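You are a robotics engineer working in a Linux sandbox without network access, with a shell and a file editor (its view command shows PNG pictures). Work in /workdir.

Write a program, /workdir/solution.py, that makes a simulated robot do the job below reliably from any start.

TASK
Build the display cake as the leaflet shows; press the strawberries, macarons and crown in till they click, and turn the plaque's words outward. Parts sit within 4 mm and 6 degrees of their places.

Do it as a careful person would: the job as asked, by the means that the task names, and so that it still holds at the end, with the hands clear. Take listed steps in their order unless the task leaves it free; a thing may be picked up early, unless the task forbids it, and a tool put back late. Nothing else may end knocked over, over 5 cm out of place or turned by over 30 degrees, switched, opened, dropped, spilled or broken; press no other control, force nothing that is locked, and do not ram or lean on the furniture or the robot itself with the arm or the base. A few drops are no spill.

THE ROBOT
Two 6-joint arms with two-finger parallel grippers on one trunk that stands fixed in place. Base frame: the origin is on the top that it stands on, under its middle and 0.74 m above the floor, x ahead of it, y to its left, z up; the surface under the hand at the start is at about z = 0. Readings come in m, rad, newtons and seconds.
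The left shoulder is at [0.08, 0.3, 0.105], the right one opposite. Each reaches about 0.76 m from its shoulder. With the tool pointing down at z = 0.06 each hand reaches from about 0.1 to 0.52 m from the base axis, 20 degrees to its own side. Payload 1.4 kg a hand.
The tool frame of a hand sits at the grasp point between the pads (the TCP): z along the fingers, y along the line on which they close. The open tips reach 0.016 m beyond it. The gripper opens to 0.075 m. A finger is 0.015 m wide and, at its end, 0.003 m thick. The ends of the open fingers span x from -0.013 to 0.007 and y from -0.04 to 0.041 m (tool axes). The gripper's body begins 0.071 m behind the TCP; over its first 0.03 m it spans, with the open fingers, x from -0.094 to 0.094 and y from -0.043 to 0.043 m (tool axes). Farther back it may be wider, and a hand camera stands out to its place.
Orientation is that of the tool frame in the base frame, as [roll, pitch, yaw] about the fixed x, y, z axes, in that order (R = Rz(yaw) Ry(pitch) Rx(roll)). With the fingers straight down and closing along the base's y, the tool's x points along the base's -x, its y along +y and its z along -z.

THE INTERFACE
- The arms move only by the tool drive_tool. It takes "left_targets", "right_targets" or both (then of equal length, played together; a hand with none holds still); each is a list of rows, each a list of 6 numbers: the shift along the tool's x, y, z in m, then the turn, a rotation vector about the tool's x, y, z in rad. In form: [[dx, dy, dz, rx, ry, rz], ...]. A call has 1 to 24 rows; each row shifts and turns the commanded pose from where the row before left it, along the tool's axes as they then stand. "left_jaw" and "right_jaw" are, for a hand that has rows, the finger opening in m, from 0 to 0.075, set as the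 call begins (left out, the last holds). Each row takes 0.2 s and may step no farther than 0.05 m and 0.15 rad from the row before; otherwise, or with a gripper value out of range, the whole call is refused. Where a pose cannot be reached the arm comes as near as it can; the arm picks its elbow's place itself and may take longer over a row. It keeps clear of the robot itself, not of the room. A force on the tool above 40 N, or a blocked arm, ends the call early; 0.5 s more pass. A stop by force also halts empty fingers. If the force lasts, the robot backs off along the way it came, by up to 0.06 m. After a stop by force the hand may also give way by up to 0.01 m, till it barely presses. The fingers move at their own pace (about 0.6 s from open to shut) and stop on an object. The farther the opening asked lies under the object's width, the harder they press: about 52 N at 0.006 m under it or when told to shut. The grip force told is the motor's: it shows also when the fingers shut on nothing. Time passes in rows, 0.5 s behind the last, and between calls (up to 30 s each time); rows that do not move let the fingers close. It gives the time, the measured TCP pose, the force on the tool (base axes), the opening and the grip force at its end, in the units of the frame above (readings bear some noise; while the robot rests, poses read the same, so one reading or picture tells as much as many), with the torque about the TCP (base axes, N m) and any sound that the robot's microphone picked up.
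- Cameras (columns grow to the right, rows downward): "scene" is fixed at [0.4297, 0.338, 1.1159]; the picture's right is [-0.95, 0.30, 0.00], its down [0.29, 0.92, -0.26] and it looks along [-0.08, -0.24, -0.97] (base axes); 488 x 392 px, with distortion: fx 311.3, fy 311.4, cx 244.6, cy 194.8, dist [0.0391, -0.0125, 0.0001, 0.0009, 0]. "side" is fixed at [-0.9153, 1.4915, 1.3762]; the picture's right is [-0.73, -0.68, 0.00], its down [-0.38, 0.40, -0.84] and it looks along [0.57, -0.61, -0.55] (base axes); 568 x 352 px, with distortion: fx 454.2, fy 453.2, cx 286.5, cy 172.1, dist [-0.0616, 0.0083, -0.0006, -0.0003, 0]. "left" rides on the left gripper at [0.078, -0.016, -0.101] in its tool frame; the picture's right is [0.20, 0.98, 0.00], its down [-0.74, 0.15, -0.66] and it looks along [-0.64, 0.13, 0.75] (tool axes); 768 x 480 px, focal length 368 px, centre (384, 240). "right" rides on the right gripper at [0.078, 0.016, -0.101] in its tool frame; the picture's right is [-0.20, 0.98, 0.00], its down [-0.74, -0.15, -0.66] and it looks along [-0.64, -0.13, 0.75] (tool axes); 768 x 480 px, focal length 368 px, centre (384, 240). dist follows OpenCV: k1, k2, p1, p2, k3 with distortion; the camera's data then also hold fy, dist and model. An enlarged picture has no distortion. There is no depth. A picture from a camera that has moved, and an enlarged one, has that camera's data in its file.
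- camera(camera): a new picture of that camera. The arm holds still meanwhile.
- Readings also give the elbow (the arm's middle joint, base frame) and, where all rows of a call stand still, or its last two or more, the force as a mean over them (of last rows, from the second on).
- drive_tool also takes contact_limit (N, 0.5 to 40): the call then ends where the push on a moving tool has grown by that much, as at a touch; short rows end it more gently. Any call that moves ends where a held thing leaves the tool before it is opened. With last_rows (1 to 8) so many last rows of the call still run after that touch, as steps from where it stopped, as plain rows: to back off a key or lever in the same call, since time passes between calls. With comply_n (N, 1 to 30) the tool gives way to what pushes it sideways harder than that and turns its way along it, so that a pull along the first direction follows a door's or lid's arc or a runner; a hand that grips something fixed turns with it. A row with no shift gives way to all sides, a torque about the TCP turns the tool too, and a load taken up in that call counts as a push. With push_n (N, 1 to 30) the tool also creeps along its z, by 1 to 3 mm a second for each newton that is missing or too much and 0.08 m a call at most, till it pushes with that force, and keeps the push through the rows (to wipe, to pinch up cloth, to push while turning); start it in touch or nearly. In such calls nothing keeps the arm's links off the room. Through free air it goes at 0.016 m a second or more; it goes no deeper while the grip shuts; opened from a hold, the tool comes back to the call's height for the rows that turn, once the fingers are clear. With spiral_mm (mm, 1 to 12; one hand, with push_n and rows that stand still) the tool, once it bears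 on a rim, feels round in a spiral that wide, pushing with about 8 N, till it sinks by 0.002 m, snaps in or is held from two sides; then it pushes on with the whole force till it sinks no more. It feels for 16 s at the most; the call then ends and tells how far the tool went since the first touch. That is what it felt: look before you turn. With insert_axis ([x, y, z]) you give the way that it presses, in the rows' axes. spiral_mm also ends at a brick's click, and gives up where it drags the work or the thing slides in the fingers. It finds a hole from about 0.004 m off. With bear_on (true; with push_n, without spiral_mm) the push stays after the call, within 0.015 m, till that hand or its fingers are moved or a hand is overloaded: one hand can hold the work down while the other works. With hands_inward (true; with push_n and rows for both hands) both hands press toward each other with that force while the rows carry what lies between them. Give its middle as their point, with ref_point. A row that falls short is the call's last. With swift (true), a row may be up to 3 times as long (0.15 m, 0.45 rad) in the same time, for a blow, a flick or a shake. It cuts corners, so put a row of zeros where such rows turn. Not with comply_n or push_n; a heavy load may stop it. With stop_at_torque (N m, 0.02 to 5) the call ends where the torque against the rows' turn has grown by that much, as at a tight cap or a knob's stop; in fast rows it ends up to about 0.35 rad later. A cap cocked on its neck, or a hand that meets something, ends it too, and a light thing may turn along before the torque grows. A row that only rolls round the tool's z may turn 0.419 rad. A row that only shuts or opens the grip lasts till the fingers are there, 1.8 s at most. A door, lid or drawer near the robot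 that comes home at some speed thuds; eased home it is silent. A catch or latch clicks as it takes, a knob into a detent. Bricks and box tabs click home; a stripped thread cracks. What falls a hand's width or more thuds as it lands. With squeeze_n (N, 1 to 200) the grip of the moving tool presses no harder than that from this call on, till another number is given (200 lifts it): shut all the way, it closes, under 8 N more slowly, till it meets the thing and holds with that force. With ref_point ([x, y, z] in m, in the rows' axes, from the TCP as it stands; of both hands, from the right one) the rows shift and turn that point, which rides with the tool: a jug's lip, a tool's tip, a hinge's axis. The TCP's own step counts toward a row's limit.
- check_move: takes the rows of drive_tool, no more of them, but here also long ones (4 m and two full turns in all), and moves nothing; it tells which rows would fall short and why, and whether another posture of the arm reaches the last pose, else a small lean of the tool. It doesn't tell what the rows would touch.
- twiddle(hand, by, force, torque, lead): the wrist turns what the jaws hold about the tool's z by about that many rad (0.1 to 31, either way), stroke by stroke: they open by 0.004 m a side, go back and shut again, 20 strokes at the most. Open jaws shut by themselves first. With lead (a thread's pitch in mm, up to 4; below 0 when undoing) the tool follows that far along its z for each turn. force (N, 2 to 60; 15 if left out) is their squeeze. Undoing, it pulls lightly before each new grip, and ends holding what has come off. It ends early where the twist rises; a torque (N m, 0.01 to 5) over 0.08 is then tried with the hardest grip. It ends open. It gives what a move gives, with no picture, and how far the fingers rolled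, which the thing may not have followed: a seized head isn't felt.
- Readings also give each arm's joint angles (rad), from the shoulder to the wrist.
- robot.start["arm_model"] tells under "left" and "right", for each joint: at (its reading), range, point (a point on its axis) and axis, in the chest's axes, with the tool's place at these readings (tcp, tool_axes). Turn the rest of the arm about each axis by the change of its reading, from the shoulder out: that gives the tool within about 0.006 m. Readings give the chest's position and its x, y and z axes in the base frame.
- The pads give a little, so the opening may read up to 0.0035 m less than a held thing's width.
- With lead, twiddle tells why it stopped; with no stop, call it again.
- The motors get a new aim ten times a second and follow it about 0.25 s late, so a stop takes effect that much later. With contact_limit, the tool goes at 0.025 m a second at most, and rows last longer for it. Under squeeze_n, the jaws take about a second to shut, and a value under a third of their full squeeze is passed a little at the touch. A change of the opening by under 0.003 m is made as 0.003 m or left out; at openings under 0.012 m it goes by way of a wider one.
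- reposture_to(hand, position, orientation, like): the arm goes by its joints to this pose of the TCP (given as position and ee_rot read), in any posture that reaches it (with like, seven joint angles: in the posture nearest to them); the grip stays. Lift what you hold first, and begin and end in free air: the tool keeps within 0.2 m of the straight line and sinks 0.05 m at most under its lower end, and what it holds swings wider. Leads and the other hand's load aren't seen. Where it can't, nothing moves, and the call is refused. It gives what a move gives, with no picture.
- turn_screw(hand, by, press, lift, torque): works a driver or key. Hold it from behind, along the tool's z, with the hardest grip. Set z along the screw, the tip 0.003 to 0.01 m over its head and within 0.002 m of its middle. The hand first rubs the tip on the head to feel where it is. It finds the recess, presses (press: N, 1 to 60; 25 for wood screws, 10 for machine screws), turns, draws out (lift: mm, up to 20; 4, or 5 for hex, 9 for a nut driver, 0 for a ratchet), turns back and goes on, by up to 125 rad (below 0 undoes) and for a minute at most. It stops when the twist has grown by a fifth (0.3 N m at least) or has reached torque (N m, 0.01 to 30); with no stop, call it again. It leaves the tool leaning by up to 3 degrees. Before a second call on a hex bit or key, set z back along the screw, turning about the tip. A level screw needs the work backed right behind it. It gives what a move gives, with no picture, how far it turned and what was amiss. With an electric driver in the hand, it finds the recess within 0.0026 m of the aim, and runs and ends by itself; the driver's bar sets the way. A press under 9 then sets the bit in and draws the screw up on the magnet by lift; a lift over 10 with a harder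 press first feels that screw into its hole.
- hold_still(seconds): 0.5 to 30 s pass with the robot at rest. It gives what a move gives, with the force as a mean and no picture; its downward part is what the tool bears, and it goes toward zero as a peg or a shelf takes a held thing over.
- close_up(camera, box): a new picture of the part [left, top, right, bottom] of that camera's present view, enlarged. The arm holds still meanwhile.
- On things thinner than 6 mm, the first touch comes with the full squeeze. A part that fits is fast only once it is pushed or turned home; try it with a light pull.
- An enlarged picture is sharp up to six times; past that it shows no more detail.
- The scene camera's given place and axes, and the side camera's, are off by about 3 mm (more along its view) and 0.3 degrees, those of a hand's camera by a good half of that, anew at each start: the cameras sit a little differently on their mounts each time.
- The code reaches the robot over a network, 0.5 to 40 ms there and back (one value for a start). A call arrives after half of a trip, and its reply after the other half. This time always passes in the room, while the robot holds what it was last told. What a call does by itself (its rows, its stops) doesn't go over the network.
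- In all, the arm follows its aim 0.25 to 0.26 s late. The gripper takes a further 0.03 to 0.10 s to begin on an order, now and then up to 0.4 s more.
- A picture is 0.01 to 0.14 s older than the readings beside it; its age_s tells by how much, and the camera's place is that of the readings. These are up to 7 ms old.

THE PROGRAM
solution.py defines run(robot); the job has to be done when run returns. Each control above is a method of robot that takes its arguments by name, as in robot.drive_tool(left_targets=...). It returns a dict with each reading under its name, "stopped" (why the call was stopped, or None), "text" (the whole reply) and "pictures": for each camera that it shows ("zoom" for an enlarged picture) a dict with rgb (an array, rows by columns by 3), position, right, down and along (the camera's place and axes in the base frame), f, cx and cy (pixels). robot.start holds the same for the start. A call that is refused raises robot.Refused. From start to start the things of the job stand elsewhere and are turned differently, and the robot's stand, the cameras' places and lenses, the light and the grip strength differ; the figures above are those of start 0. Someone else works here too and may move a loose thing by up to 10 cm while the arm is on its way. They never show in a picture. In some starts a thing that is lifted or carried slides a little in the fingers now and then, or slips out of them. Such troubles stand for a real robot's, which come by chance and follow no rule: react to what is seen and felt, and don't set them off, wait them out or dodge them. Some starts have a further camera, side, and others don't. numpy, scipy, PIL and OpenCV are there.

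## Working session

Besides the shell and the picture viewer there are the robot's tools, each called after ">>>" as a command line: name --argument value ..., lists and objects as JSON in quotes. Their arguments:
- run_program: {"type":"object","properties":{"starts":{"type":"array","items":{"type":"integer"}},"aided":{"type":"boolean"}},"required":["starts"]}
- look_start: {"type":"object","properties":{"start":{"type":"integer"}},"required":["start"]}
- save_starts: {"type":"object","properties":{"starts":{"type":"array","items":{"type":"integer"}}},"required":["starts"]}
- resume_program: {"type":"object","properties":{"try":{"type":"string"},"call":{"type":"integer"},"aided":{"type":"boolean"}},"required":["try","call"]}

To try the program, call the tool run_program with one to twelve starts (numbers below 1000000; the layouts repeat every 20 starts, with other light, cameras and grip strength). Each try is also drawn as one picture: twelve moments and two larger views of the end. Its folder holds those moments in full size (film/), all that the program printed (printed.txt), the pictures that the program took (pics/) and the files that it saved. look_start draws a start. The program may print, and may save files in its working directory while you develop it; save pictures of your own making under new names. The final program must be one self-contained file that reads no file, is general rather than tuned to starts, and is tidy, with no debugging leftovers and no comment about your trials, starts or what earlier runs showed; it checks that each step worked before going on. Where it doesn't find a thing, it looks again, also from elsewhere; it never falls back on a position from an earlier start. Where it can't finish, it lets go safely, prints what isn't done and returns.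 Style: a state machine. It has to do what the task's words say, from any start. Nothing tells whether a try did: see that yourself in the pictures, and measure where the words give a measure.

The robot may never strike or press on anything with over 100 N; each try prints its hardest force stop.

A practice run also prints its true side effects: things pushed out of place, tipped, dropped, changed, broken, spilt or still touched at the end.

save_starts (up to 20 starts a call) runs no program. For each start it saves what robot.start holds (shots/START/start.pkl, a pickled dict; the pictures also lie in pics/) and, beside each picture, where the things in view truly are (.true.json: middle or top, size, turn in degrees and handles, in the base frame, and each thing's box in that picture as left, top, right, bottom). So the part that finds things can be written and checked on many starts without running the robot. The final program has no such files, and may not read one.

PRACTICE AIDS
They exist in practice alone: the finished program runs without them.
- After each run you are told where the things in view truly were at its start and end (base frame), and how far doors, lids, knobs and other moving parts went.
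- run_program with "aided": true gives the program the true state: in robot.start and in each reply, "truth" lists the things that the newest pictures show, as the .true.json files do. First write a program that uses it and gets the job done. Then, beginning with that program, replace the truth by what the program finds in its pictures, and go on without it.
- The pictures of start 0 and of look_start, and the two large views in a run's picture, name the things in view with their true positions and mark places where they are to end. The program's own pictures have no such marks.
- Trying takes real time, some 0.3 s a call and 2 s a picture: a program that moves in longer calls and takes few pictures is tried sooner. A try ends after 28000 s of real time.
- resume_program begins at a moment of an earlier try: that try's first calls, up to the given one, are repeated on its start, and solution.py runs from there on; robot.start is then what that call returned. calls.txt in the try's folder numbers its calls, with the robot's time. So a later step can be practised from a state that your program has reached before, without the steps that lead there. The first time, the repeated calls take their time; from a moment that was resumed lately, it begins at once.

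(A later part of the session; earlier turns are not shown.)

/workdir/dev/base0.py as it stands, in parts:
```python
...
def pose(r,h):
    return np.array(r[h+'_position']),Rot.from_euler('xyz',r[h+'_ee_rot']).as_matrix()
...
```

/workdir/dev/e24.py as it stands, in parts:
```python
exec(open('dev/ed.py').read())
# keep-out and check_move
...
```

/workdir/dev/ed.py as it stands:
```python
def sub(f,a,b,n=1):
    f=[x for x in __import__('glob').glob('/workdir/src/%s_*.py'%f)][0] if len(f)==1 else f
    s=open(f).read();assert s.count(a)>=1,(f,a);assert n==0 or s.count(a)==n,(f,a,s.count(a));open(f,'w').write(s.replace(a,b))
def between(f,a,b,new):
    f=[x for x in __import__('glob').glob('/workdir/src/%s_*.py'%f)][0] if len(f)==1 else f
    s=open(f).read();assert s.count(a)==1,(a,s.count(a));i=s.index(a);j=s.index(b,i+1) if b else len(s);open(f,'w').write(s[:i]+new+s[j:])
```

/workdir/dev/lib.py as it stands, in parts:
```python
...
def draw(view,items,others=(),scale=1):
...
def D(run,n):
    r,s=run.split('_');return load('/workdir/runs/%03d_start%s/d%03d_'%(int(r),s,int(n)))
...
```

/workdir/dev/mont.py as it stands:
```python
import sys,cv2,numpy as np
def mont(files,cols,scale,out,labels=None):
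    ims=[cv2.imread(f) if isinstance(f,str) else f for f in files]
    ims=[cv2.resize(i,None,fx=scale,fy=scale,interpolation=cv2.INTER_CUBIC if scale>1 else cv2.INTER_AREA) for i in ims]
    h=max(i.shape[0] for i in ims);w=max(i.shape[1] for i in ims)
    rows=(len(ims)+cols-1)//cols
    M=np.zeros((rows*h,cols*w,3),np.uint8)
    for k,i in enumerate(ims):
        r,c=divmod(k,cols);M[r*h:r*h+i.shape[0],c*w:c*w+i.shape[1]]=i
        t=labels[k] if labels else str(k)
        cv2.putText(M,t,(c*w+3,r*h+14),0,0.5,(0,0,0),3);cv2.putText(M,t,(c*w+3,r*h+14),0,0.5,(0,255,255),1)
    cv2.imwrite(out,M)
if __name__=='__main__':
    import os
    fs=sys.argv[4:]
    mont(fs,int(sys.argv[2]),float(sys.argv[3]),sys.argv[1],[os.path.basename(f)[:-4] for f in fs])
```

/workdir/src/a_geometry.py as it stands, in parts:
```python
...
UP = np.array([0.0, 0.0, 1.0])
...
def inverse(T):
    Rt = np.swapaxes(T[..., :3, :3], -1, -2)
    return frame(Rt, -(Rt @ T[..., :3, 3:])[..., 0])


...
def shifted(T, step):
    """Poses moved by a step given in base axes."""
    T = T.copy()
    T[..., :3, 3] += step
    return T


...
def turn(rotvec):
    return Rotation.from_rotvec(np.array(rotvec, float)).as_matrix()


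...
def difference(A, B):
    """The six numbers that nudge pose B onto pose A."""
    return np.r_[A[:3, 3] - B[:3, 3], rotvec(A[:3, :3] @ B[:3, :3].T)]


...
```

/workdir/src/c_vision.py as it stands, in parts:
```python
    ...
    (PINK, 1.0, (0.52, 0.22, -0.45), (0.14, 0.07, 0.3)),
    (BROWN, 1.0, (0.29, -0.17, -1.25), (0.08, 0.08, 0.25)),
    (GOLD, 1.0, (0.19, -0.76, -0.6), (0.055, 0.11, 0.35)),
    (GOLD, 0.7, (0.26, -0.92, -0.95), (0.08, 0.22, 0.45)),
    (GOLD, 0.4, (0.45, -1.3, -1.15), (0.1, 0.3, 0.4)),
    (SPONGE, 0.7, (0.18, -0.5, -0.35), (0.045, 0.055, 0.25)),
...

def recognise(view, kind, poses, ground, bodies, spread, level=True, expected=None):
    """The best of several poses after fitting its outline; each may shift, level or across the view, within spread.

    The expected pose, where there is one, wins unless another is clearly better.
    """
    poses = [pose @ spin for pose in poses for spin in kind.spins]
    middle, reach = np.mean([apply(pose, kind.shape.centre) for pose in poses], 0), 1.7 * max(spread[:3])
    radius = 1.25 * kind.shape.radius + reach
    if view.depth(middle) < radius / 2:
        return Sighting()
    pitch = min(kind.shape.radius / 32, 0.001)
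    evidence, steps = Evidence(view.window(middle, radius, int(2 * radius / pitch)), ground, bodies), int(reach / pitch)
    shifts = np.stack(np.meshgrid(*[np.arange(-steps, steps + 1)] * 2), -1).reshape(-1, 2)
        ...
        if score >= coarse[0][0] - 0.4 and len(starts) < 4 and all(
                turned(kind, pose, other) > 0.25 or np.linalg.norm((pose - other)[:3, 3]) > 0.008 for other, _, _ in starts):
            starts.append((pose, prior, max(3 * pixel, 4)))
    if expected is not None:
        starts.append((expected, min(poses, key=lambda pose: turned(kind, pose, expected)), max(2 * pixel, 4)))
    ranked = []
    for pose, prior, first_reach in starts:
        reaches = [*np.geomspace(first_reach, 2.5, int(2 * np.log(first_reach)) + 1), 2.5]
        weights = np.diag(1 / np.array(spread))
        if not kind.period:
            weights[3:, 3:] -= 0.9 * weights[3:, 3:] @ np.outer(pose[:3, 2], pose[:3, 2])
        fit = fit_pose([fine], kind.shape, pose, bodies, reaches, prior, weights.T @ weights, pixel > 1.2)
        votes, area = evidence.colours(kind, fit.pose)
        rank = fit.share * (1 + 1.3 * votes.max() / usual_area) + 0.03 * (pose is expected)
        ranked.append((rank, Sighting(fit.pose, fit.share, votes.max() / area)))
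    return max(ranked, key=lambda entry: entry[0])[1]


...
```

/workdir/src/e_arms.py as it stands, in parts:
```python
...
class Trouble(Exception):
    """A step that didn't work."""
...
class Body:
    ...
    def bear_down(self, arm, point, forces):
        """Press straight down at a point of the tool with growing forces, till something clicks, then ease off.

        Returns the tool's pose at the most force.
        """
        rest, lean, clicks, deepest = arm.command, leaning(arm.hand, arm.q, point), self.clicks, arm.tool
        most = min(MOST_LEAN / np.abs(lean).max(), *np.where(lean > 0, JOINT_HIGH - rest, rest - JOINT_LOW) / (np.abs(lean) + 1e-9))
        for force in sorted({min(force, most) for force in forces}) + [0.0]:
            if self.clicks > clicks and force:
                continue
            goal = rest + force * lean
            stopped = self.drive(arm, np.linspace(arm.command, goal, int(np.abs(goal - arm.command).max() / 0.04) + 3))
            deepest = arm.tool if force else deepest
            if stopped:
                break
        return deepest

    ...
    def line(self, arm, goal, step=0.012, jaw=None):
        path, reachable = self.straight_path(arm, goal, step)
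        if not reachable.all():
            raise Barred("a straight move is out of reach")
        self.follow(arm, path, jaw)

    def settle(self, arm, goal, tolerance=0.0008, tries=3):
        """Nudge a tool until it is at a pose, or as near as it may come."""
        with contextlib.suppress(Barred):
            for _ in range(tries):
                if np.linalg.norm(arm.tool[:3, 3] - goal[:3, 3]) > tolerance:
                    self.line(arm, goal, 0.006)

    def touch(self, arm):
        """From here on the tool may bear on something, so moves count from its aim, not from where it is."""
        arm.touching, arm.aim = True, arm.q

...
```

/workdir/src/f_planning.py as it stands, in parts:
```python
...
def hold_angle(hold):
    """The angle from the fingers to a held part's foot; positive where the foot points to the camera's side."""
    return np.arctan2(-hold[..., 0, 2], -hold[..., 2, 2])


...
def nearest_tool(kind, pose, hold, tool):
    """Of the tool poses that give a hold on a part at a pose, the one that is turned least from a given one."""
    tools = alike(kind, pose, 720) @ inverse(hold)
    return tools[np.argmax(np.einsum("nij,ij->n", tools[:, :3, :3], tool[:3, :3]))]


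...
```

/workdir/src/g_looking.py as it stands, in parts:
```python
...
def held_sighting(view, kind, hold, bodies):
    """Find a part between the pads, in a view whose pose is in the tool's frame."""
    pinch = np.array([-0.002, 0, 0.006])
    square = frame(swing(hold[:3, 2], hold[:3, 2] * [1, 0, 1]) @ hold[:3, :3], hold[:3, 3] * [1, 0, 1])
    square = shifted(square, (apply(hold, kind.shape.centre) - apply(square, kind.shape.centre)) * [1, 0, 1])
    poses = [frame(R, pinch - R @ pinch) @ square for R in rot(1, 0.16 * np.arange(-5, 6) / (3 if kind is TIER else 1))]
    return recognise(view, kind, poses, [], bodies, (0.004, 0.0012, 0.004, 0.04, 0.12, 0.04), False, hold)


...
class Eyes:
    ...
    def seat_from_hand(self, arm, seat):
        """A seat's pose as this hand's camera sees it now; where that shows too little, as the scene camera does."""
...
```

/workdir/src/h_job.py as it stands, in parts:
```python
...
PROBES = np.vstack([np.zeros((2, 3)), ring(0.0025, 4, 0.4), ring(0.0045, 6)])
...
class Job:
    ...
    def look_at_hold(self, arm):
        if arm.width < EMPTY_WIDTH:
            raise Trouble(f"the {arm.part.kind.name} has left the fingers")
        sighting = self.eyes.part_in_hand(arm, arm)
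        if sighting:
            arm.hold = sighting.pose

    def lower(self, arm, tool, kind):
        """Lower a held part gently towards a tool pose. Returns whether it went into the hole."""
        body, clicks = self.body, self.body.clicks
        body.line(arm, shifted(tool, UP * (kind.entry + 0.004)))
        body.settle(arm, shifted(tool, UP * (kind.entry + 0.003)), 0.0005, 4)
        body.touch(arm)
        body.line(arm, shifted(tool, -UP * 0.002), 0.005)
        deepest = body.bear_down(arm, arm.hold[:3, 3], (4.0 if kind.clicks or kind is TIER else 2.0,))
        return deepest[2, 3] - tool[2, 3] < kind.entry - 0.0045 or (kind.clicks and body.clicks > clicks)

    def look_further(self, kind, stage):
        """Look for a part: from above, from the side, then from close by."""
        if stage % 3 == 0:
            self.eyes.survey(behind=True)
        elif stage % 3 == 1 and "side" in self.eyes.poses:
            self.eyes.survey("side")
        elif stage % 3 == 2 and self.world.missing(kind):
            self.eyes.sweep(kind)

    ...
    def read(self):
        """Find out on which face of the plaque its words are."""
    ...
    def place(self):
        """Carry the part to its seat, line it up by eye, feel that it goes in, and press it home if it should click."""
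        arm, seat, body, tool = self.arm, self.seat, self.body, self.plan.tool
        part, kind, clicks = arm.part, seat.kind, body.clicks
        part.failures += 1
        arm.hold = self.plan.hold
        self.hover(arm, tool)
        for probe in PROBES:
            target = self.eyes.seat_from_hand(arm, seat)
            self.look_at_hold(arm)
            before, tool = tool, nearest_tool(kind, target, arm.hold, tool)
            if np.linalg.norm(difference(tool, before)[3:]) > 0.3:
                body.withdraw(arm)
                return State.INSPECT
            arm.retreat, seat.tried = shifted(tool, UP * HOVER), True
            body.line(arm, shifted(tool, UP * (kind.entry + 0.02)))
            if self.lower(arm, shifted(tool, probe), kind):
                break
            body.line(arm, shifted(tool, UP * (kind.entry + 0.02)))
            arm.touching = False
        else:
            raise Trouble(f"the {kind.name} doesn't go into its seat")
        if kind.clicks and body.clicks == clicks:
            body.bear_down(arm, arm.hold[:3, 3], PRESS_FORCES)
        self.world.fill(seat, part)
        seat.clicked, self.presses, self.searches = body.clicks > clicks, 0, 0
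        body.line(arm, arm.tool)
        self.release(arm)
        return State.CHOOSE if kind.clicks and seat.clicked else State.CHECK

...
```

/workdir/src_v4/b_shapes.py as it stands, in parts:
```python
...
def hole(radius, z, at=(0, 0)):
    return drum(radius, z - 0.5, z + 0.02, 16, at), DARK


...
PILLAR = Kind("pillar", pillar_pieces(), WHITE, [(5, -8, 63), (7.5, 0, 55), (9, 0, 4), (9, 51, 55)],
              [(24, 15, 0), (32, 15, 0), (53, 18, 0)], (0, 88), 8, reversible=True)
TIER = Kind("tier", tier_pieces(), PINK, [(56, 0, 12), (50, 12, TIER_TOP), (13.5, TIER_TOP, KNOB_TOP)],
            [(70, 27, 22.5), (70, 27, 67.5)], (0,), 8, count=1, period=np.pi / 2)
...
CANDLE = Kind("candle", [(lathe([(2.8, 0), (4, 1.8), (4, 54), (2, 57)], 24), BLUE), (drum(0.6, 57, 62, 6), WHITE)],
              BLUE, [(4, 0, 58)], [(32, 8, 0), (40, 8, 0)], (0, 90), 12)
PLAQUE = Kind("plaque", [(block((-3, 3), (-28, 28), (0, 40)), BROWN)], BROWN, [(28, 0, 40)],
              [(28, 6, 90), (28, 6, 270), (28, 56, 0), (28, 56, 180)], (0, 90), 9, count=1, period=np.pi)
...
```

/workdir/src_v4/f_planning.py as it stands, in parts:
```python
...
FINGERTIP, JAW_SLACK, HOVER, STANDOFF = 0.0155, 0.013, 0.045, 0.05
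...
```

```bash
cd /workdir && cat dev/t43.py dev/t28.py dev/lib.py; sed -n '/^class Kind/,$p' src/b_shapes.py
```

```text
# candle dumps against the truth: t43.py RUN_DIR... 
exec(open('dev/lib.py').read())
ims=[]
for run in sys.argv[1:]:
    c0=None
    for f in sorted(glob.glob(run+'/d*.pkl')):
        tag=f.split('_')[-2]
        if c0 is None:
            d=load(f);ck=[t for t in d['truth'] if 'display' in t['name']][0];C=d['bodies'][0][1]@inverse(true_cake([ck]));c0=1
        if tag not in('look','held','offered') or 'candle' not in f: continue
        d=load(f);k=d['kind'];v=d['view'];prior=d['extra']['prior'];tool=d['extra'].get('tool',np.eye(4))
        w=World();w.station=d['station'];w.cake=d['bodies'][0][1]
        if not any(b[0] is RACKS for b in d['bodies']): d['bodies'].insert(1,(RACKS,w.station))
        if tag=='look':
            c=apply(prior,k.shape.centre)
            bodies=[b for b in d['bodies'] if not(b[0] is k.shape and np.linalg.norm(apply(b[1],k.shape.centre)-c)<0.002)]
            s=recognise(v,k,[prior]+w.resting_near(v,k,v.project(c)),w.ground(),bodies,resting(k),True,prior)
        else:
            bodies=[(s,inverse(tool)@T) for s,T in d['bodies']]
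            s=held_sighting(v,k,prior,bodies) if tag=='held' else recognise(v,k,[prior],[],bodies+hand_bodies(inverse(tool)@d['extra']['holder'],d['extra']['width']),(0.004,)*3+(0.06,)*3,False,prior)
        P=tool@s.pose;c=apply(P,[0,0,0.0285])
        L=[t for t in d['truth'] if 'candle' in t['name']]
        if L:
            t=min(L,key=lambda t:np.linalg.norm(c-apply(C,t['centre'])))
            txt='%s tilt %.0f/%.0f'%((1000*(c-apply(C,t['centre']))).round(1),np.degrees(angle_between(P[:3,2],UP)),t['tilt'])
        else: txt=''
        print(f[5:-11],bool(s),'q%.2f sh%.2f'%(s.quality,s.share),txt,'angle %.0f->%.0f'%(np.degrees(hold_angle(prior)),np.degrees(hold_angle(s.pose))) if tag!='look' else '')
        ims.append(draw(v,[(k.shape,s.pose)],bodies))
mont(ims[:20],5,0.45,'view/a.png')
# offline planning survey over the saved worlds
exec(open('dev/lib.py').read())
class FakeRobot:
    Refused=RuntimeError
    def __init__(s,n): s.start=pickle.load(open(f'shots/{n}/start.pkl','rb'))
W=pickle.load(open('dev/worlds.pkl','rb'));KN={k.name:k for k in KINDS}
def setup(s):
    job=Job(FakeRobot(s));w=job.world;w.station,w.cake,ps=W[s];w.parts=[Part(KN[n],P) for n,P in ps]
    for a in job.arms: a.read=a.command=np.array([1.55*SIDE[a.hand],-0.9,1.9,1.0,0,0])
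    for p in w.parts: p.words_known=True
    return job
def tilt(T): return round(float(np.degrees(angle_between(T[:3,2],UP))))
if __name__=='__main__':
  for s in map(int,sys.argv[1:]):
    job=setup(s);w=job.world;out=[];t=time.time()
    while True:
        st=job.choose()
        if st is State.FINISH: break
        if st is State.REVIEW: continue
        if st is State.SEARCH: ss=job.open_seats();out.append('NO %s %d/%d'%(ss[0].kind.name,len(ss),w.missing(ss[0].kind)));[setattr(x,'given_up',True) for x in ss];continue
        p=job.plan;arm,part=p.arm,p.part;arm.part,arm.hold,part.holder,arm.width=part,p.hold,arm,p.width-0.002;job.arm=arm;job.handovers=0
        txt='%s%d %s%.0f(%.0f)'%(part.kind.name[:2],tilt(part.pose),arm.hand[0].upper(),np.degrees(hold_angle(p.hold)),p.merit)
        job.look_at_hold=lambda a:True
        while True:
            st=job.inspect();p=job.plan
            if st is State.HAND_OVER:
                job.handovers+=1;arm.part=None;arm.width=0.075;arm=job.arm=p.arm;arm.part,arm.hold,part.holder,arm.width=part,p.hold,arm,p.width-0.002;txt+=' H%.0f(%.0f)'%(np.degrees(hold_angle(p.hold)),p.merit)
            else: break
        if st is State.PLACE: txt+=' P(%.0f)'%p.merit;seat=job.seat
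        else:
            p=job.planner.set_down(arm,job.prospects);part.failures+=1
            out.append(txt+' SETDOWN(%.0f)'%p.merit)
            if p: part.pose=p.pose
            else: part.failures=99
            part.holder=None;arm.part=None;arm.width=0.075;continue
        w.fill(seat,part);seat.clicked=True;part.holder=None;arm.part=None;arm.width=0.075
        if part.kind is CROWN: txt+='p%.0f'%best_of(job.planner.press(a,seat) for a in job.arms).merit
        out.append(txt)
    print(s,'%.0fs'%(time.time()-t),' | '.join(out),flush=True)
import pickle,sys,glob,time
sys.path.insert(0,'/workdir/dev')
for _f in sorted(glob.glob('/workdir/src/*.py')): exec(compile(open(_f).read(),_f,'exec'))
from mont import mont
np.set_printoptions(precision=4,suppress=True,linewidth=200)
def draw(view,items,others=(),scale=1):
    im=np.ascontiguousarray(view.rgb[...,::-1]).astype('u1')
    if scale!=1: im=cv2.resize(im,None,fx=scale,fy=scale,interpolation=cv2.INTER_CUBIC)
    for shape,pose in items:
        pts,n,i,o=outline(view,shape,pose,others,shape.radius<0.1,1500)
        if not len(pts): continue
        px=view.project(apply(pose,pts));off,st=find_edges(view,px,n,i,o,3)
        for p,of,s in zip(px,off,st):
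            p=(p+0.5)*scale-0.5
            cv2.circle(im,(int(round(p[0])),int(round(p[1]))),1,(255,0,0) if s>0.15 and abs(of)<1.2 else (255,0,255),-1)
    return im
def survey(s): return pickle.load(open(f'/workdir/runs/{"005" if s<10 else "006"}_start{s}/survey.pkl','rb'))
def true_cake(tr): return frame(rot(2,np.radians(tr[0]['yaw']+90)),np.r_[tr[0]['centre'][:2],0])@frame(p=[0.025,0,0])
PAL=np.array([(255,255,255),(0,0,255),(0,200,0),(255,80,0),(255,120,255),(20,40,110),(0,190,255),(140,220,230),(150,170,170),(90,110,140),(40,40,40),(255,255,0)],'u1')
def labels(v): return PAL[v.odds.argmax(-1)]
def shapes():
    S={k.name:k.shape for k in KINDS};S.update(cake=CAKE,racks=RACKS,station=STATION,f0=FINGER_SHAPES[0],f1=FINGER_SHAPES[1],palm=PALM_SHAPE);return S
def load(path):
    if not path.endswith('.pkl'): path=glob.glob(path+'*.pkl')[0]
    d=pickle.load(open(path,'rb'));S=shapes()
    if 'jpg' in d: d['rgb']=cv2.imdecode(d['jpg'],1)
    v=View(dict(rgb=d['rgb'],f=d['f'],cx=d['centre'][0]+0.5,cy=d['centre'][1]+0.5),d['pose'],d['white'],[(S[n],T@frame(p=[0,{'f0':.0015,'f1':-.0015}.get(n,0)*('012_' in path),0])) for n,T in d['screens']])
    v.covered=np.unpackbits(d['covered'])[:v.covered.size].reshape(v.covered.shape)
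    d['view']=v;d['bodies']=[(S[n],T) for n,T in d['bodies']]
    if d['items']: d['name'],d['pose']=d['items'][0];d['kind']={k.name:k for k in KINDS}.get(d['name'])
    return d
def bundle(make,x0,sx,obs,rounds=6,reaches=(6,4,3,2.5,2.5,2.5),verbose=True):
    """obs: list of [view,pose]; make(x)->pieces"""
    x=np.array(x0,float);sx=np.array(sx,float)
    for r in range(rounds):
        sh=Shape(make(x),0.0008);alt=[Shape(make(x+0.01*e),0.0008) for e in np.eye(len(x))]
        H=np.diag(1/sx**2);g=(np.array(x0)-x)/sx**2;shares=[]
        for o in obs:
            v=o[0];f=fit_pose([v],sh,o[1],reaches=(reaches[r],reaches[r]),creases=True,spread=(0.01,)*3+(0.2,)*3);o[1]=f.pose;shares.append(f.share)
            pts,n,i,out=outline(v,sh,o[1],(),True,900);W=apply(o[1],pts);px=v.project(W);off,st=find_edges(v,px,n,i,out,reaches[r])
            w=np.where(st>0.08,st,0)/(1+(off/(reaches[r]/2.5))**2)**2
            from scipy.spatial import cKDTree
            # derivative: move points with nearest hull vertices
            d,j=cKDTree(sh.points).query(pts,2);wt=1/(d+1e-5);wt/=wt.sum(1,keepdims=True)
            Jx=np.stack([np.sum((v.project(apply(o[1],pts+np.einsum('nk,nkc->nc',wt,(a.points-sh.points)[j])))-px)*n,1)/0.01 for a in alt],1)
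            Jp=np.stack([np.sum((v.project(apply(nudged(o[1],e*1e-5),pts))-px)*n,1)/1e-5 for e in np.eye(6)],1)
            A=Jp.T@(Jp*w[:,None])+np.diag([1e4]*3+[25]*3);B=Jx.T@(Jp*w[:,None]);K=B@np.linalg.inv(A)
            H+=Jx.T@(Jx*w[:,None])-K@B.T;g+=Jx.T@(w*off)-K@(Jp.T@(w*off))
        x=x+np.linalg.solve(H,g)
        if verbose and r in(0,rounds-1): print(x.round(2),np.round(shares,2))
    print('sd',np.sqrt(np.diag(np.linalg.inv(H))).round(2))
    return x,Shape(make(x),0.0008)
def D(run,n):
    r,s=run.split('_');return load('/workdir/runs/%03d_start%s/d%03d_'%(int(r),s,int(n)))
def bundle2(make,x0,sx,obs,reaches=(8,6,4,3,2.5,2.5)):
    """obs: [view,pose,prior,spread,others]"""
    from scipy.spatial import cKDTree
    x=np.array(x0,float);sx=np.array(sx,float)
    for r in reaches:
        sh=Shape(make(x),0.0008);alt=[Shape(make(x+0.01*e),0.0008) for e in np.eye(len(x))]
        H=np.diag(1/sx**2);g=(np.array(x0)-x)/sx**2;shares=[]
        for o in obs:
            v=o[0];f=fit_pose([v],sh,o[1],o[4],(r,r),o[2],o[3],True);o[1]=f.pose;shares.append(f.share)
            pts,n,i,out=outline(v,sh,o[1],o[4],True,900);W=apply(o[1],pts);px=v.project(W);off,st=find_edges(v,px,n,i,out,r)
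            w=np.where(st>0.08,st,0)/(1+(off/(r/2.5))**2)**2/(1+max(r/5,.6)**2)
            d,j=cKDTree(sh.points).query(pts,2);wt=1/(d+1e-5);wt/=wt.sum(1,keepdims=True)
            Jx=np.stack([np.sum((v.project(apply(o[1],pts+np.einsum('nk,nkc->nc',wt,(a.points-sh.points)[j])))-px)*n,1)/0.01 for a in alt],1)
            Jp=np.stack([np.sum((v.project(apply(nudged(o[1],e*1e-5),pts))-px)*n,1)/1e-5 for e in np.eye(6)],1)
            A=Jp.T@(Jp*w[:,None])+np.diag(1/np.square(o[3]));B=Jx.T@(Jp*w[:,None]);K=B@np.linalg.inv(A)
            gp=Jp.T@(w*off)+difference(o[2],o[1])/np.square(o[3])
            H+=Jx.T@(Jx*w[:,None])-K@B.T;g+=Jx.T@(w*off)-K@gp
        x=x+np.linalg.solve(H,g)
    print(x.round(2),np.round(shares,2),'sd',np.sqrt(np.diag(np.linalg.inv(H))).round(2))
    return x,Shape(make(x),0.0008)
def true_poses(d,kind,run):
    """upright true poses (program's frame) of a kind in a dump"""
    d1=D(run,1);ck=[t for t in d1['truth'] if 'display' in t['name']][0];C=d1['bodies'][0][1]@inverse(true_cake([ck]))
    return [(C@frame(rot(2,np.radians(t['yaw'])),np.array(t['centre'])-UP*((kind.low+kind.high)/2+0.0005)),t['tilt']) for t in d['truth'] if kind.name in t['name']]
class Kind:
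    """A sort of part. Its frame has z along its axis and the origin on the face that it is seated on.

    drums: (radius, low, high) of the cylinders that enclose it.
    grips: (z, width, turn about its axis in degrees) of the ways in which the fingers may pinch it.
    rests: the tilts, in degrees, at which it can lie or stand by itself.
    entry: how deep it goes into its seat. period: the turn that leaves it fitting its seat, 0 for any.
    spins: the turns about its axis, in degrees, that tell apart how a part that fits in any turn can look.
    """

    def __init__(self, name, pieces, colour, drums, grips, rests, entry, count=4, period=0.0, spins=(0,), reversible=False,
                 clicks=False):
        self.name, self.shape, self.colour, self.count = name, Shape(pieces), colour, count
        self.drums, self.rests, self.entry = np.array(drums) / 1000, np.radians(rests), entry / 1000
        self.grips = np.array(grips) * [0.001, 0.001, np.pi / 180]
        self.period, self.spins, self.reversible, self.clicks = period, frame(rot(2, np.radians(spins))), reversible, clicks
        self.low, self.high = self.shape.points[:, 2].min(), self.shape.points[:, 2].max()


STRAWBERRY = Kind("strawberry", [peg(3, 9), (lathe([(9, 0), (13.5, 3), (15, 10), (13.8, 18), (9.7, 27.6), (4, 34)], 32), RED)],
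                  RED, [(3, -9, 0), (15, 0, 18), (13, 18, 26), (9, 26, 34)], [(10, 30, 0)], (0, 90, 106), 9, clicks=True)
MACARON = Kind("macaron", macaron_pieces(), GREEN, [(3, -9, 0), (19, 0, 21)], [(10.5, 38, 0)], (0, 38, 90, 157, 180), 9,
               clicks=True)
PILLAR = Kind("pillar", pillar_pieces(), WHITE, [(5, -8, 63), (7.5, 0, 55), (9, 0, 4), (9, 51, 55)],
              [(24, 15, 0), (32, 15, 0), (53, 18, 0)], (0, 88), 8, reversible=True)
TIER = Kind("tier", tier_pieces(), PINK, [(56, 0, 12), (50, 12, TIER_TOP), (13.5, TIER_TOP, KNOB_TOP)],
            [(70, 27, 22.5), (70, 27, 67.5)], (0,), 8, count=1, period=np.pi / 2)
CROWN = Kind("crown", crown_pieces(), GOLD, [(3, -9, 0), (13, 0, 11), (15.5, 11, 23)], [(14, 31, 0)], (0, 48, 87, 180), 9,
             count=1, spins=(0, 15, 30), clicks=True)
CANDLE = Kind("candle", [(lathe([(2.8, 0), (4, 1.8), (4, 54), (2, 57)], 24), BLUE), (drum(0.6, 57, 62, 6), WHITE)],
              BLUE, [(4, 0, 58)], [(32, 8, 0), (40, 8, 0)], (0, 90), 12)
PLAQUE = Kind("plaque", [(block((-3, 3), (-28, 28), (0, 40)), BROWN)], BROWN, [(28, 0, 40)],
              [(28, 6, 90), (28, 6, 270), (28, 56, 0), (28, 56, 180)], (0, 90), 9, count=1, period=np.pi)
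KINDS = (STRAWBERRY, MACARON, PILLAR, TIER, CROWN, CANDLE, PLAQUE)

# The seats in the cake's frame, in the order of the leaflet's steps. The plaque's words are on its -x face.
TIER_FOOT = SOCKET_TOP + 55
SEATS = ([(STRAWBERRY, x, y, ROSETTE_TOP) for x, y, _ in CREAM_ROSETTES]
         + [(MACARON, x, y, ROSETTE_TOP) for x, y, _ in CHOCOLATE_ROSETTES]
         + [(PILLAR, x, y, SOCKET_TOP) for x, y, _ in GOLD_SOCKETS]
         + [(TIER, 0, 0, TIER_FOOT), (CROWN, 0, 0, TIER_FOOT + KNOB_TOP)]
         + [(CANDLE, x, y, TIER_FOOT + PINK_TOP - 12) for x, y, _ in PINK_ROSETTES]
         + [(PLAQUE, HOLDER_X, 0, 8)])


def finger_shape():
    pieces = []
    for rows in (FINGER_OUTLINE[:4], FINGER_OUTLINE[3:6], FINGER_OUTLINE[5:7], FINGER_OUTLINE[6:]):
        pieces.append((np.vstack([block((low, high), (0, thick), (z,)) for z, low, high, thick in rows * 1000]), DARK))
    return pieces


FINGER_SHAPES = (Shape(finger_shape(), 0.003), Shape([(p * [1, -1, 1], c) for p, c in finger_shape()], 0.003))
PALM_SHAPE = Shape([(block((-95, 9), (-66, 66), (-90, -64)), DARK), (drum(30, -200, -90, 12, (-44, 0)), DARK)], 0.02)


def hand_bodies(tool, opening):
    """The hand as (shape, pose) pairs."""
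    return [(shape, tool @ frame(p=[0, sign * (opening / 2 + 0.0015), 0])) for shape, sign in zip(FINGER_SHAPES, (1, -1))] + [
        (PALM_SHAPE, tool)]
```

```bash
cd /workdir && cat > dev/e25.py <<'EOF'
exec(open('dev/ed.py').read())
sub('c','(GOLD, 0.4, (0.45, -1.3, -1.15), (0.1, 0.3, 0.4)),','(GOLD, 0.4, (0.45, -1.6, -1.2), (0.1, 0.35, 0.4)),')
sub('c','''    (BROWN, 1.0, (0.29, -0.17, -1.25), (0.08, 0.08, 0.25)),
''','''    (BROWN, 1.0, (0.29, -0.17, -1.25), (0.08, 0.08, 0.25)),
    (BROWN, 0.4, (0.35, -0.45, -1.75), (0.07, 0.17, 0.3)),
''')
sub('c','''level=True, expected=None):''','''level=True, expected=None, trust=1.0):''')
sub('c','''    The expected pose, where there is one, wins unless another is clearly better.
''','''    The expected pose, where there is one, wins unless another is clearly better; trust favours it more and holds its turn.
''')
sub('c','''        weights = np.diag(1 / np.array(spread))
''','''        favour = trust * (pose is expected)
        weights = np.diag(np.repeat([1, max(favour ** 2, 1)], 3) / spread)
''')
sub('c','0.03 * (pose is expected)','0.03 * favour')
sub('g','''    return recognise(view, kind, poses, [], bodies, (0.004, 0.0012, 0.004, 0.04, 0.12, 0.04), False, hold)''',
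'''    trust = 3.0 if kind in (PILLAR, CANDLE, PLAQUE) else 1.0
    return recognise(view, kind, poses, [], bodies, (0.004, 0.0012, 0.004, 0.04, 0.12, 0.04), False, hold, trust)''')
EOF
python3 dev/t43.py runs/015_start0 runs/015_start1 runs/015_start11 | grep -v look_ > /tmp/a.txt; python3 dev/e25.py; python3 dev/t43.py runs/015_start0 runs/015_start1 runs/015_start11 | grep -v look_ > /tmp/b.txt; paste -d'|' <(cut -c5- /tmp/a.txt) <(cut -d' ' -f2- /tmp/b.txt)
```

```text
start0/d045_look False q-0.10 sh0.00 [-2.4 -1.5 -0.5] tilt 0/0 |False q-0.10 sh0.00 [-2.4 -1.5 -0.5] tilt 0/0 
start0/d046_held True q0.32 sh0.81 [-2.4 -3.1  1.6] tilt 15/0 angle 40->56|True q0.32 sh0.78 [-2.9  0.5  1. ] tilt 0/0 angle 40->40
start0/d048_held True q0.31 sh0.88 [-0.7  0.   1. ] tilt 1/1 angle 40->40|True q0.31 sh0.88 [-0.6  0.1  1. ] tilt 1/1 angle 40->40
start0/d050_look True q-0.09 sh0.84 [-0.3  1.6 -0.9] tilt 1/0 |True q-0.10 sh0.84 [-0.8  1.5 -0.7] tilt 0/0 
start0/d051_held True q0.36 sh0.83 [-0.9  1.1  1.1] tilt 2/1 angle 40->42|True q0.36 sh0.83 [-0.4  1.3  1.5] tilt 6/1 angle 40->45
start0/d053_held True q0.34 sh0.91 [0.8 1.  0.2] tilt 0/3 angle 42->41|True q0.34 sh0.91 [0.8 1.  0.2] tilt 0/3 angle 42->41
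start0/d055_look False q-0.07 sh0.00 [-1.4  0.1 -0.5] tilt 0/0 |False q-0.07 sh0.00 [-1.4  0.1 -0.5] tilt 0/0 
start0/d056_held True q0.64 sh0.85 [-2.3  0.2  1.3] tilt 0/1 angle 40->40|True q0.64 sh0.88 [-2.3  0.2  1.2] tilt 0/1 angle 40->40
start0/d058_held True q0.45 sh0.84 [0.5 0.1 0.7] tilt 0/1 angle 40->40|True q0.45 sh0.87 [0.5 0.2 0.7] tilt 0/1 angle 40->40
start0/d060_look False q0.03 sh0.00 [ 0.  -0.1 -0.7] tilt 1/0 |False q0.03 sh0.00 [ 0.  -0.1 -0.7] tilt 1/0 
start0/d061_held True q0.38 sh0.86 [-0.3  1.8  0.5] tilt 8/1 angle 60->69|True q0.39 sh0.81 [ 1.   0.2 -0.1] tilt 1/1 angle 60->60
start0/d063_held True q0.43 sh0.78 [-0.5  1.6  0.3] tilt 2/8 angle 69->67|True q0.43 sh0.79 [-0.2  0.3 -0.5] tilt 15/8 angle 69->54
start0/d065_held True q0.40 sh0.81 [-1.7  4.   0.2] tilt 4/7 angle 67->72|True q0.40 sh0.81 [-1.7  4.   0.2] tilt 4/7 angle 67->72
start0/d067_held True q0.36 sh0.82 [-1.5  2.4 -0.4] tilt 3/11 angle 72->69|True q0.36 sh0.76 [-1.   0.2 -0.9] tilt 16/11 angle 72->56
start0/d069_held True q0.43 sh0.83 [-0.3  0.5 -0.5] tilt 8/8 angle 69->61|True q0.43 sh0.83 [-0.3  0.5 -0.5] tilt 8/8 angle 69->61
start1/d052_look True q0.54 sh0.92 [-2.4  1.1  0.8] tilt 1/0 |True q0.54 sh0.92 [-2.4  1.1  0.8] tilt 1/0 
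start1/d053_held True q0.26 sh0.78 [-1.3  1.   1.4] tilt 1/0 angle 40->41|True q0.26 sh0.82 [-1.5  1.3  1.4] tilt 1/0 angle 40->40
start1/d055_held True q0.32 sh0.88 [1.1 2.9 1.6] tilt 18/0 angle 40->59|True q0.32 sh0.85 [-1.8 -0.   1.2] tilt 1/0 angle 40->41
start1/d056_held True q0.34 sh0.88 [1.4 3.1 1.3] tilt 14/0 angle 59->55|True q0.33 sh0.89 [1.3 3.1 1.2] tilt 13/0 angle 59->54
start1/d058_held True q0.27 sh0.87 [1.4 3.5 1. ] tilt 2/13 angle 55->52|True q0.27 sh0.88 [0.2 1.9 0.4] tilt 9/13 angle 55->44
start1/d060_held True q0.29 sh0.87 [1.4 3.3 0.9] tilt 5/12 angle 52->48|True q0.28 sh0.86 [0.3 1.8 0.6] tilt 10/12 angle 52->43
start1/d062_look True q0.63 sh0.93 [-1.   1.2 -0.3] tilt 1/0 |True q0.63 sh0.93 [-1.   1.2 -0.3] tilt 1/0 
start1/d063_held True q0.35 sh0.95 [0.2 1.2 1.2] tilt 2/1 angle 40->41|True q0.35 sh0.94 [-0.1  1.1  1.2] tilt 1/1 angle 40->40
start1/d065_held True q0.59 sh0.79 [0.5 0.7 0.5] tilt 1/2 angle 41->41|True q0.59 sh0.77 [0.5 0.7 0.4] tilt 1/2 angle 41->41
start1/d067_look False q-0.07 sh0.00 [ 0.5  0.9 -0.3] tilt 1/0 |False q-0.07 sh0.00 [ 0.5  0.9 -0.3] tilt 1/0 
start1/d068_held True q0.76 sh0.88 [1.9 0.5 1.1] tilt 8/0 angle 40->47|True q0.76 sh0.88 [1.9 0.5 1.1] tilt 8/0 angle 40->47
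start1/d070_held True q0.36 sh0.60 [-0.6  3.7  0.4] tilt 2/8 angle 47->46|True q0.35 sh0.60 [-0.6  3.9  0.5] tilt 1/8 angle 47->47
start1/d072_look True q0.62 sh0.89 [-0.5  0.9 -0.2] tilt 1/0 |True q0.62 sh0.89 [-0.5  0.9 -0.2] tilt 1/0 
start1/d073_held True q0.61 sh0.90 [-1.2  1.2  0.6] tilt 1/0 angle 40->40|True q0.60 sh0.86 [-1.5  1.2  0.7] tilt 1/0 angle 40->40
start1/d075_held True q0.61 sh0.90 [0.8 1.7 0.6] tilt 2/1 angle 41->42|True q0.60 sh0.91 [0.2 1.3 0.6] tilt 0/1 angle 41->41
start11/d049_look False q-0.23 sh0.25 [ 26.5   3.2 -25.2] tilt 90/0 |False q-0.23 sh0.25 [ 26.5   3.2 -25.2] tilt 90/0 
start11/d050_held True q0.56 sh0.82 [-2.9  1.6  0.3] tilt 3/1 angle 30->32|True q0.55 sh0.81 [-4.3  1.7  0.9] tilt 1/1 angle 30->30
start11/d052_held True q0.32 sh0.83 [0.  1.3 0.4] tilt 2/3 angle 32->31|True q0.32 sh0.81 [0.6 1.8 0.2] tilt 1/3 angle 32->32
start11/d054_look True q0.54 sh0.93 [-2.9  0.6 -0. ] tilt 0/0 |True q0.54 sh0.93 [-2.9  0.6 -0. ] tilt 0/0 
start11/d055_held True q0.61 sh0.84 [-4.9  0.8  0.7] tilt 1/0 angle 40->40|True q0.62 sh0.85 [-4.3  0.8  0.7] tilt 1/0 angle 40->41
start11/d057_held True q0.41 sh0.91 [ 1.   1.1 -0. ] tilt 1/2 angle 41->42|True q0.41 sh0.94 [0.8 0.8 0. ] tilt 0/2 angle 41->41
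start11/d059_look False q-0.38 sh0.19 [ 42.1  -4.8 -24.4] tilt 89/0 |False q-0.38 sh0.19 [ 42.1  -4.8 -24.4] tilt 89/0 
start11/d060_held True q0.53 sh0.85 [-4.   0.3  1.2] tilt 2/0 angle 40->41|True q0.54 sh0.86 [-4.5  0.2  1.2] tilt 1/0 angle 40->40
start11/d062_held True q0.19 sh0.79 [ 1.9  0.9 -0.4] tilt 2/3 angle 42->44|True q0.19 sh0.80 [ 0.9  0.7 -0.3] tilt 0/3 angle 42->42
start11/d064_held True q0.07 sh0.71 [1.7 1.4 1.2] tilt 19/5 angle 44->63|True q0.09 sh0.73 [1.9 1.1 0.2] tilt 0/5 angle 44->44
start11/d065_held False q0.13 sh0.60 [4.5 1.7 0.9] tilt 19/5 angle 63->64|False q0.13 sh0.60 [3.8 1.8 0.9] tilt 19/5 angle 63->63
start11/d067_held True q0.21 sh0.85 [3.6 0.1 1.1] tilt 13/23 angle 63->50|True q0.21 sh0.85 [3.6 0.1 1.1] tilt 13/23 angle 63->50
start11/d069_look True q0.60 sh0.92 [-2.4  0.5  0. ] tilt 0/0 |True q0.60 sh0.92 [-2.4  0.5  0. ] tilt 0/0 
start11/d070_held True q0.55 sh0.89 [-3.4  0.9  0.7] tilt 2/1 angle 40->42|True q0.56 sh0.86 [-3.5  0.9  0.7] tilt 2/1 angle 40->42
start11/d072_held True q0.36 sh0.88 [-1.2  0.3  0.2] tilt 1/1 angle 42->42|True q0.36 sh0.87 [-1.1  0.3  0.2] tilt 1/1 angle 42->42
```

```bash
cd /workdir && cat > dev/t51.py <<'EOF'
exec(open('dev/lib.py').read())
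ims=[]
_fp=fit_pose
def fit_pose(*a,**k):
    f=_fp(*a,**k);print('   ','%.0f->%.0f'%(np.degrees(hold_angle(a[2])),np.degrees(hold_angle(f.pose))),'sh %.2f'%f.share,(1000*(f.pose-prior)[:3,3]).round(1));FITS.append(f);return f
for a in sys.argv[1:]:
    run,n=a.split(':');d=D(run,n);k=d['kind'];v=d['view'];prior=d['extra']['prior'];tool=d['extra']['tool'];print(a);FITS=[]
    bodies=[(s,inverse(tool)@T) for s,T in d['bodies']]
    s=held_sighting(v,k,prior,bodies)
    ims+=[draw(v,[(k.shape,P)],bodies)[:,224:544] for P in (s.pose,FITS[-1].pose)]
mont(ims,6,0.9,'view/a.png')
EOF
python3 dev/t51.py 15_0:51 15_1:68 15_0:46
```

```text
15_0:51
    31->29 sh 0.76 [-4.3 -0.5  3.6]
    49->45 sh 0.83 [-0.6  0.6 -4. ]
    12->14 sh 0.49 [-7.4 -0.9  9.7]
    68->67 sh 0.54 [  4.5   1.5 -14.2]
    40->40 sh 0.74 [-1.6  0.3 -1.9]
15_1:68
    49->47 sh 0.88 [ 1.5  0.2 -1.9]
    68->68 sh 0.54 [  6.8   1.3 -12.8]
    31->39 sh 0.81 [ 1.1  0.1 -1.7]
    40->40 sh 0.83 [ 1.1  0.1 -1.6]
15_0:46
    40->40 sh 0.79 [ 0.9  0.2 -2.1]
    58->56 sh 0.81 [ 3.   0.8 -6. ]
    77->76 sh 0.51 [  8.7   1.8 -19.7]
    22->23 sh 0.35 [-3.5 -0.8  7.6]
    40->40 sh 0.78 [ 1.   0.2 -2.1]
```

View /workdir/view/a.png

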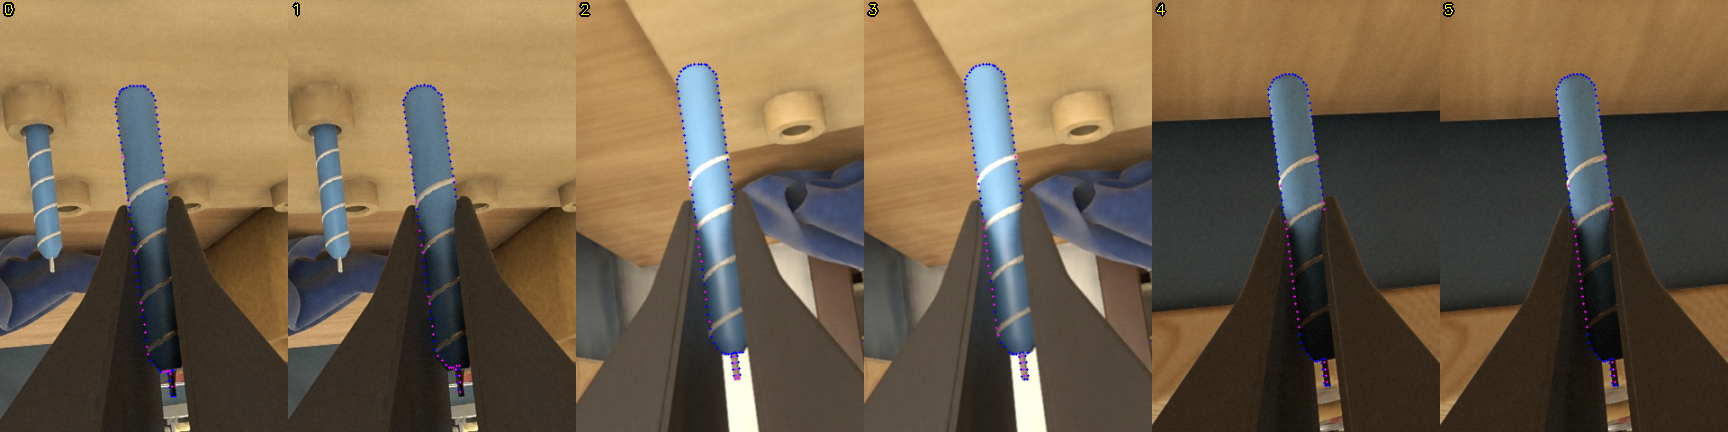

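```bash
cd /workdir && cat > dev/e26.py <<'EOF'
exec(open('dev/ed.py').read())
sub('c','max(favour ** 2, 1)','max(favour, 1)')
sub('g','''    trust = 3.0 if kind in (PILLAR, CANDLE, PLAQUE) else 1.0
''','''    trust = 7.0 if kind in (PILLAR, CANDLE, PLAQUE) else 1.0  # seen from the side, their tilt hardly shows
''')
between('h','''    def lower(self, arm, tool, kind):''','''    def look_further''','''    def line_up(self, arm, seat, tool, height):
        """Look at the seat and at the held part, and bring that to a height over it. Returns the tool's pose for seating it."""
        target = self.eyes.seat_from_hand(arm, seat)
        self.look_at_hold(arm)
        before, tool = tool, nearest_tool(seat.kind, target, arm.hold, tool)
        if np.linalg.norm(difference(tool, before)[3:]) > 0.3:
            raise Trouble(f"the {seat.kind.name} has turned in the fingers")
        arm.retreat = shifted(tool, UP * HOVER)
        self.body.line(arm, shifted(tool, UP * (seat.kind.entry + height)))
        return tool

    def lower(self, arm, tool, kind):
        """Lower a held part gently towards a tool pose. Returns whether it went into the hole."""
        body, clicks = self.body, self.body.clicks
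        body.line(arm, shifted(tool, UP * (kind.entry + 0.004)))
        body.settle(arm, shifted(tool, UP * (kind.entry + 0.003)), 0.0005, 4)
        body.touch(arm)
        body.line(arm, shifted(tool, -UP * 0.002), 0.005)
        depth = tool[2, 3] + kind.entry - body.bear_down(arm, arm.hold[:3, 3], (4.0 if kind.clicks or kind is TIER else 2.0,))
        return depth > 0.0045 or (kind.clicks and body.clicks > clicks)

''')
between('h','''        for probe in PROBES:''','''        else:
            raise Trouble(f"the {kind.name} doesn't go''','''        tool = self.line_up(arm, seat, tool, 0.014)
        for probe in PROBES:
            tool, seat.tried = self.line_up(arm, seat, tool, 0.01), True
            if self.lower(arm, shifted(tool, probe), kind):
                break
            body.line(arm, shifted(tool, UP * (kind.entry + 0.014)))
            arm.touching = False
''')
sub('e','''        Returns the tool's pose at the most force.''','''        Returns the least height that the tool came to.''')
sub('e','''self.clicks, arm.tool
''','''self.clicks, arm.tool[2, 3]
''')
sub('e','''            deepest = arm.tool if force else deepest
''','''            deepest = min(deepest, arm.tool[2, 3])
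''')
EOF
python3 dev/e26.py; python3 dev/t43.py runs/015_start0 runs/015_start1 runs/015_start11 | grep _held | cut -c5- | awk '{print $1,$2,$(NF-2),$NF}' | paste - - -; grep -n "bear_down" src/*.py
```

```text
start0/d046_held True 0/0 40->40	start0/d048_held True 1/1 40->40	start0/d051_held True 1/1 40->40
start0/d053_held True 0/3 42->41	start0/d056_held True 0/1 40->40	start0/d058_held True 0/1 40->40
start0/d061_held True 1/1 60->60	start0/d063_held True 15/8 69->54	start0/d065_held True 1/7 67->67
start0/d067_held True 16/11 72->56	start0/d069_held True 8/8 69->61	start1/d053_held True 1/0 40->40
start1/d055_held True 1/0 40->41	start1/d056_held True 13/0 59->54	start1/d058_held True 9/13 55->44
start1/d060_held True 10/12 52->43	start1/d063_held True 1/1 40->40	start1/d065_held True 1/2 41->41
start1/d068_held True 1/0 40->40	start1/d070_held True 1/8 47->47	start1/d073_held True 1/0 40->40
start1/d075_held True 0/1 41->41	start11/d050_held True 1/1 30->30	start11/d052_held True 1/3 32->32
start11/d055_held True 1/0 40->40	start11/d057_held True 0/2 41->41	start11/d060_held True 1/0 40->40
start11/d062_held True 0/3 42->42	start11/d064_held True 0/5 44->44	start11/d065_held False 19/5 63->63
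start11/d067_held True 13/23 63->50	start11/d070_held True 1/1 40->40	start11/d072_held True 1/1 42->42
src/e_arms.py:240:    def bear_down(self, arm, point, forces):
src/h_job.py:111:        depth = tool[2, 3] + kind.entry - body.bear_down(arm, arm.hold[:3, 3], (4.0 if kind.clicks or kind is TIER else 2.0,))
src/h_job.py:273:            body.bear_down(arm, arm.hold[:3, 3], PRESS_FORCES)
src/h_job.py:302:        body.bear_down(arm, plan.point, PRESS_FORCES)
```

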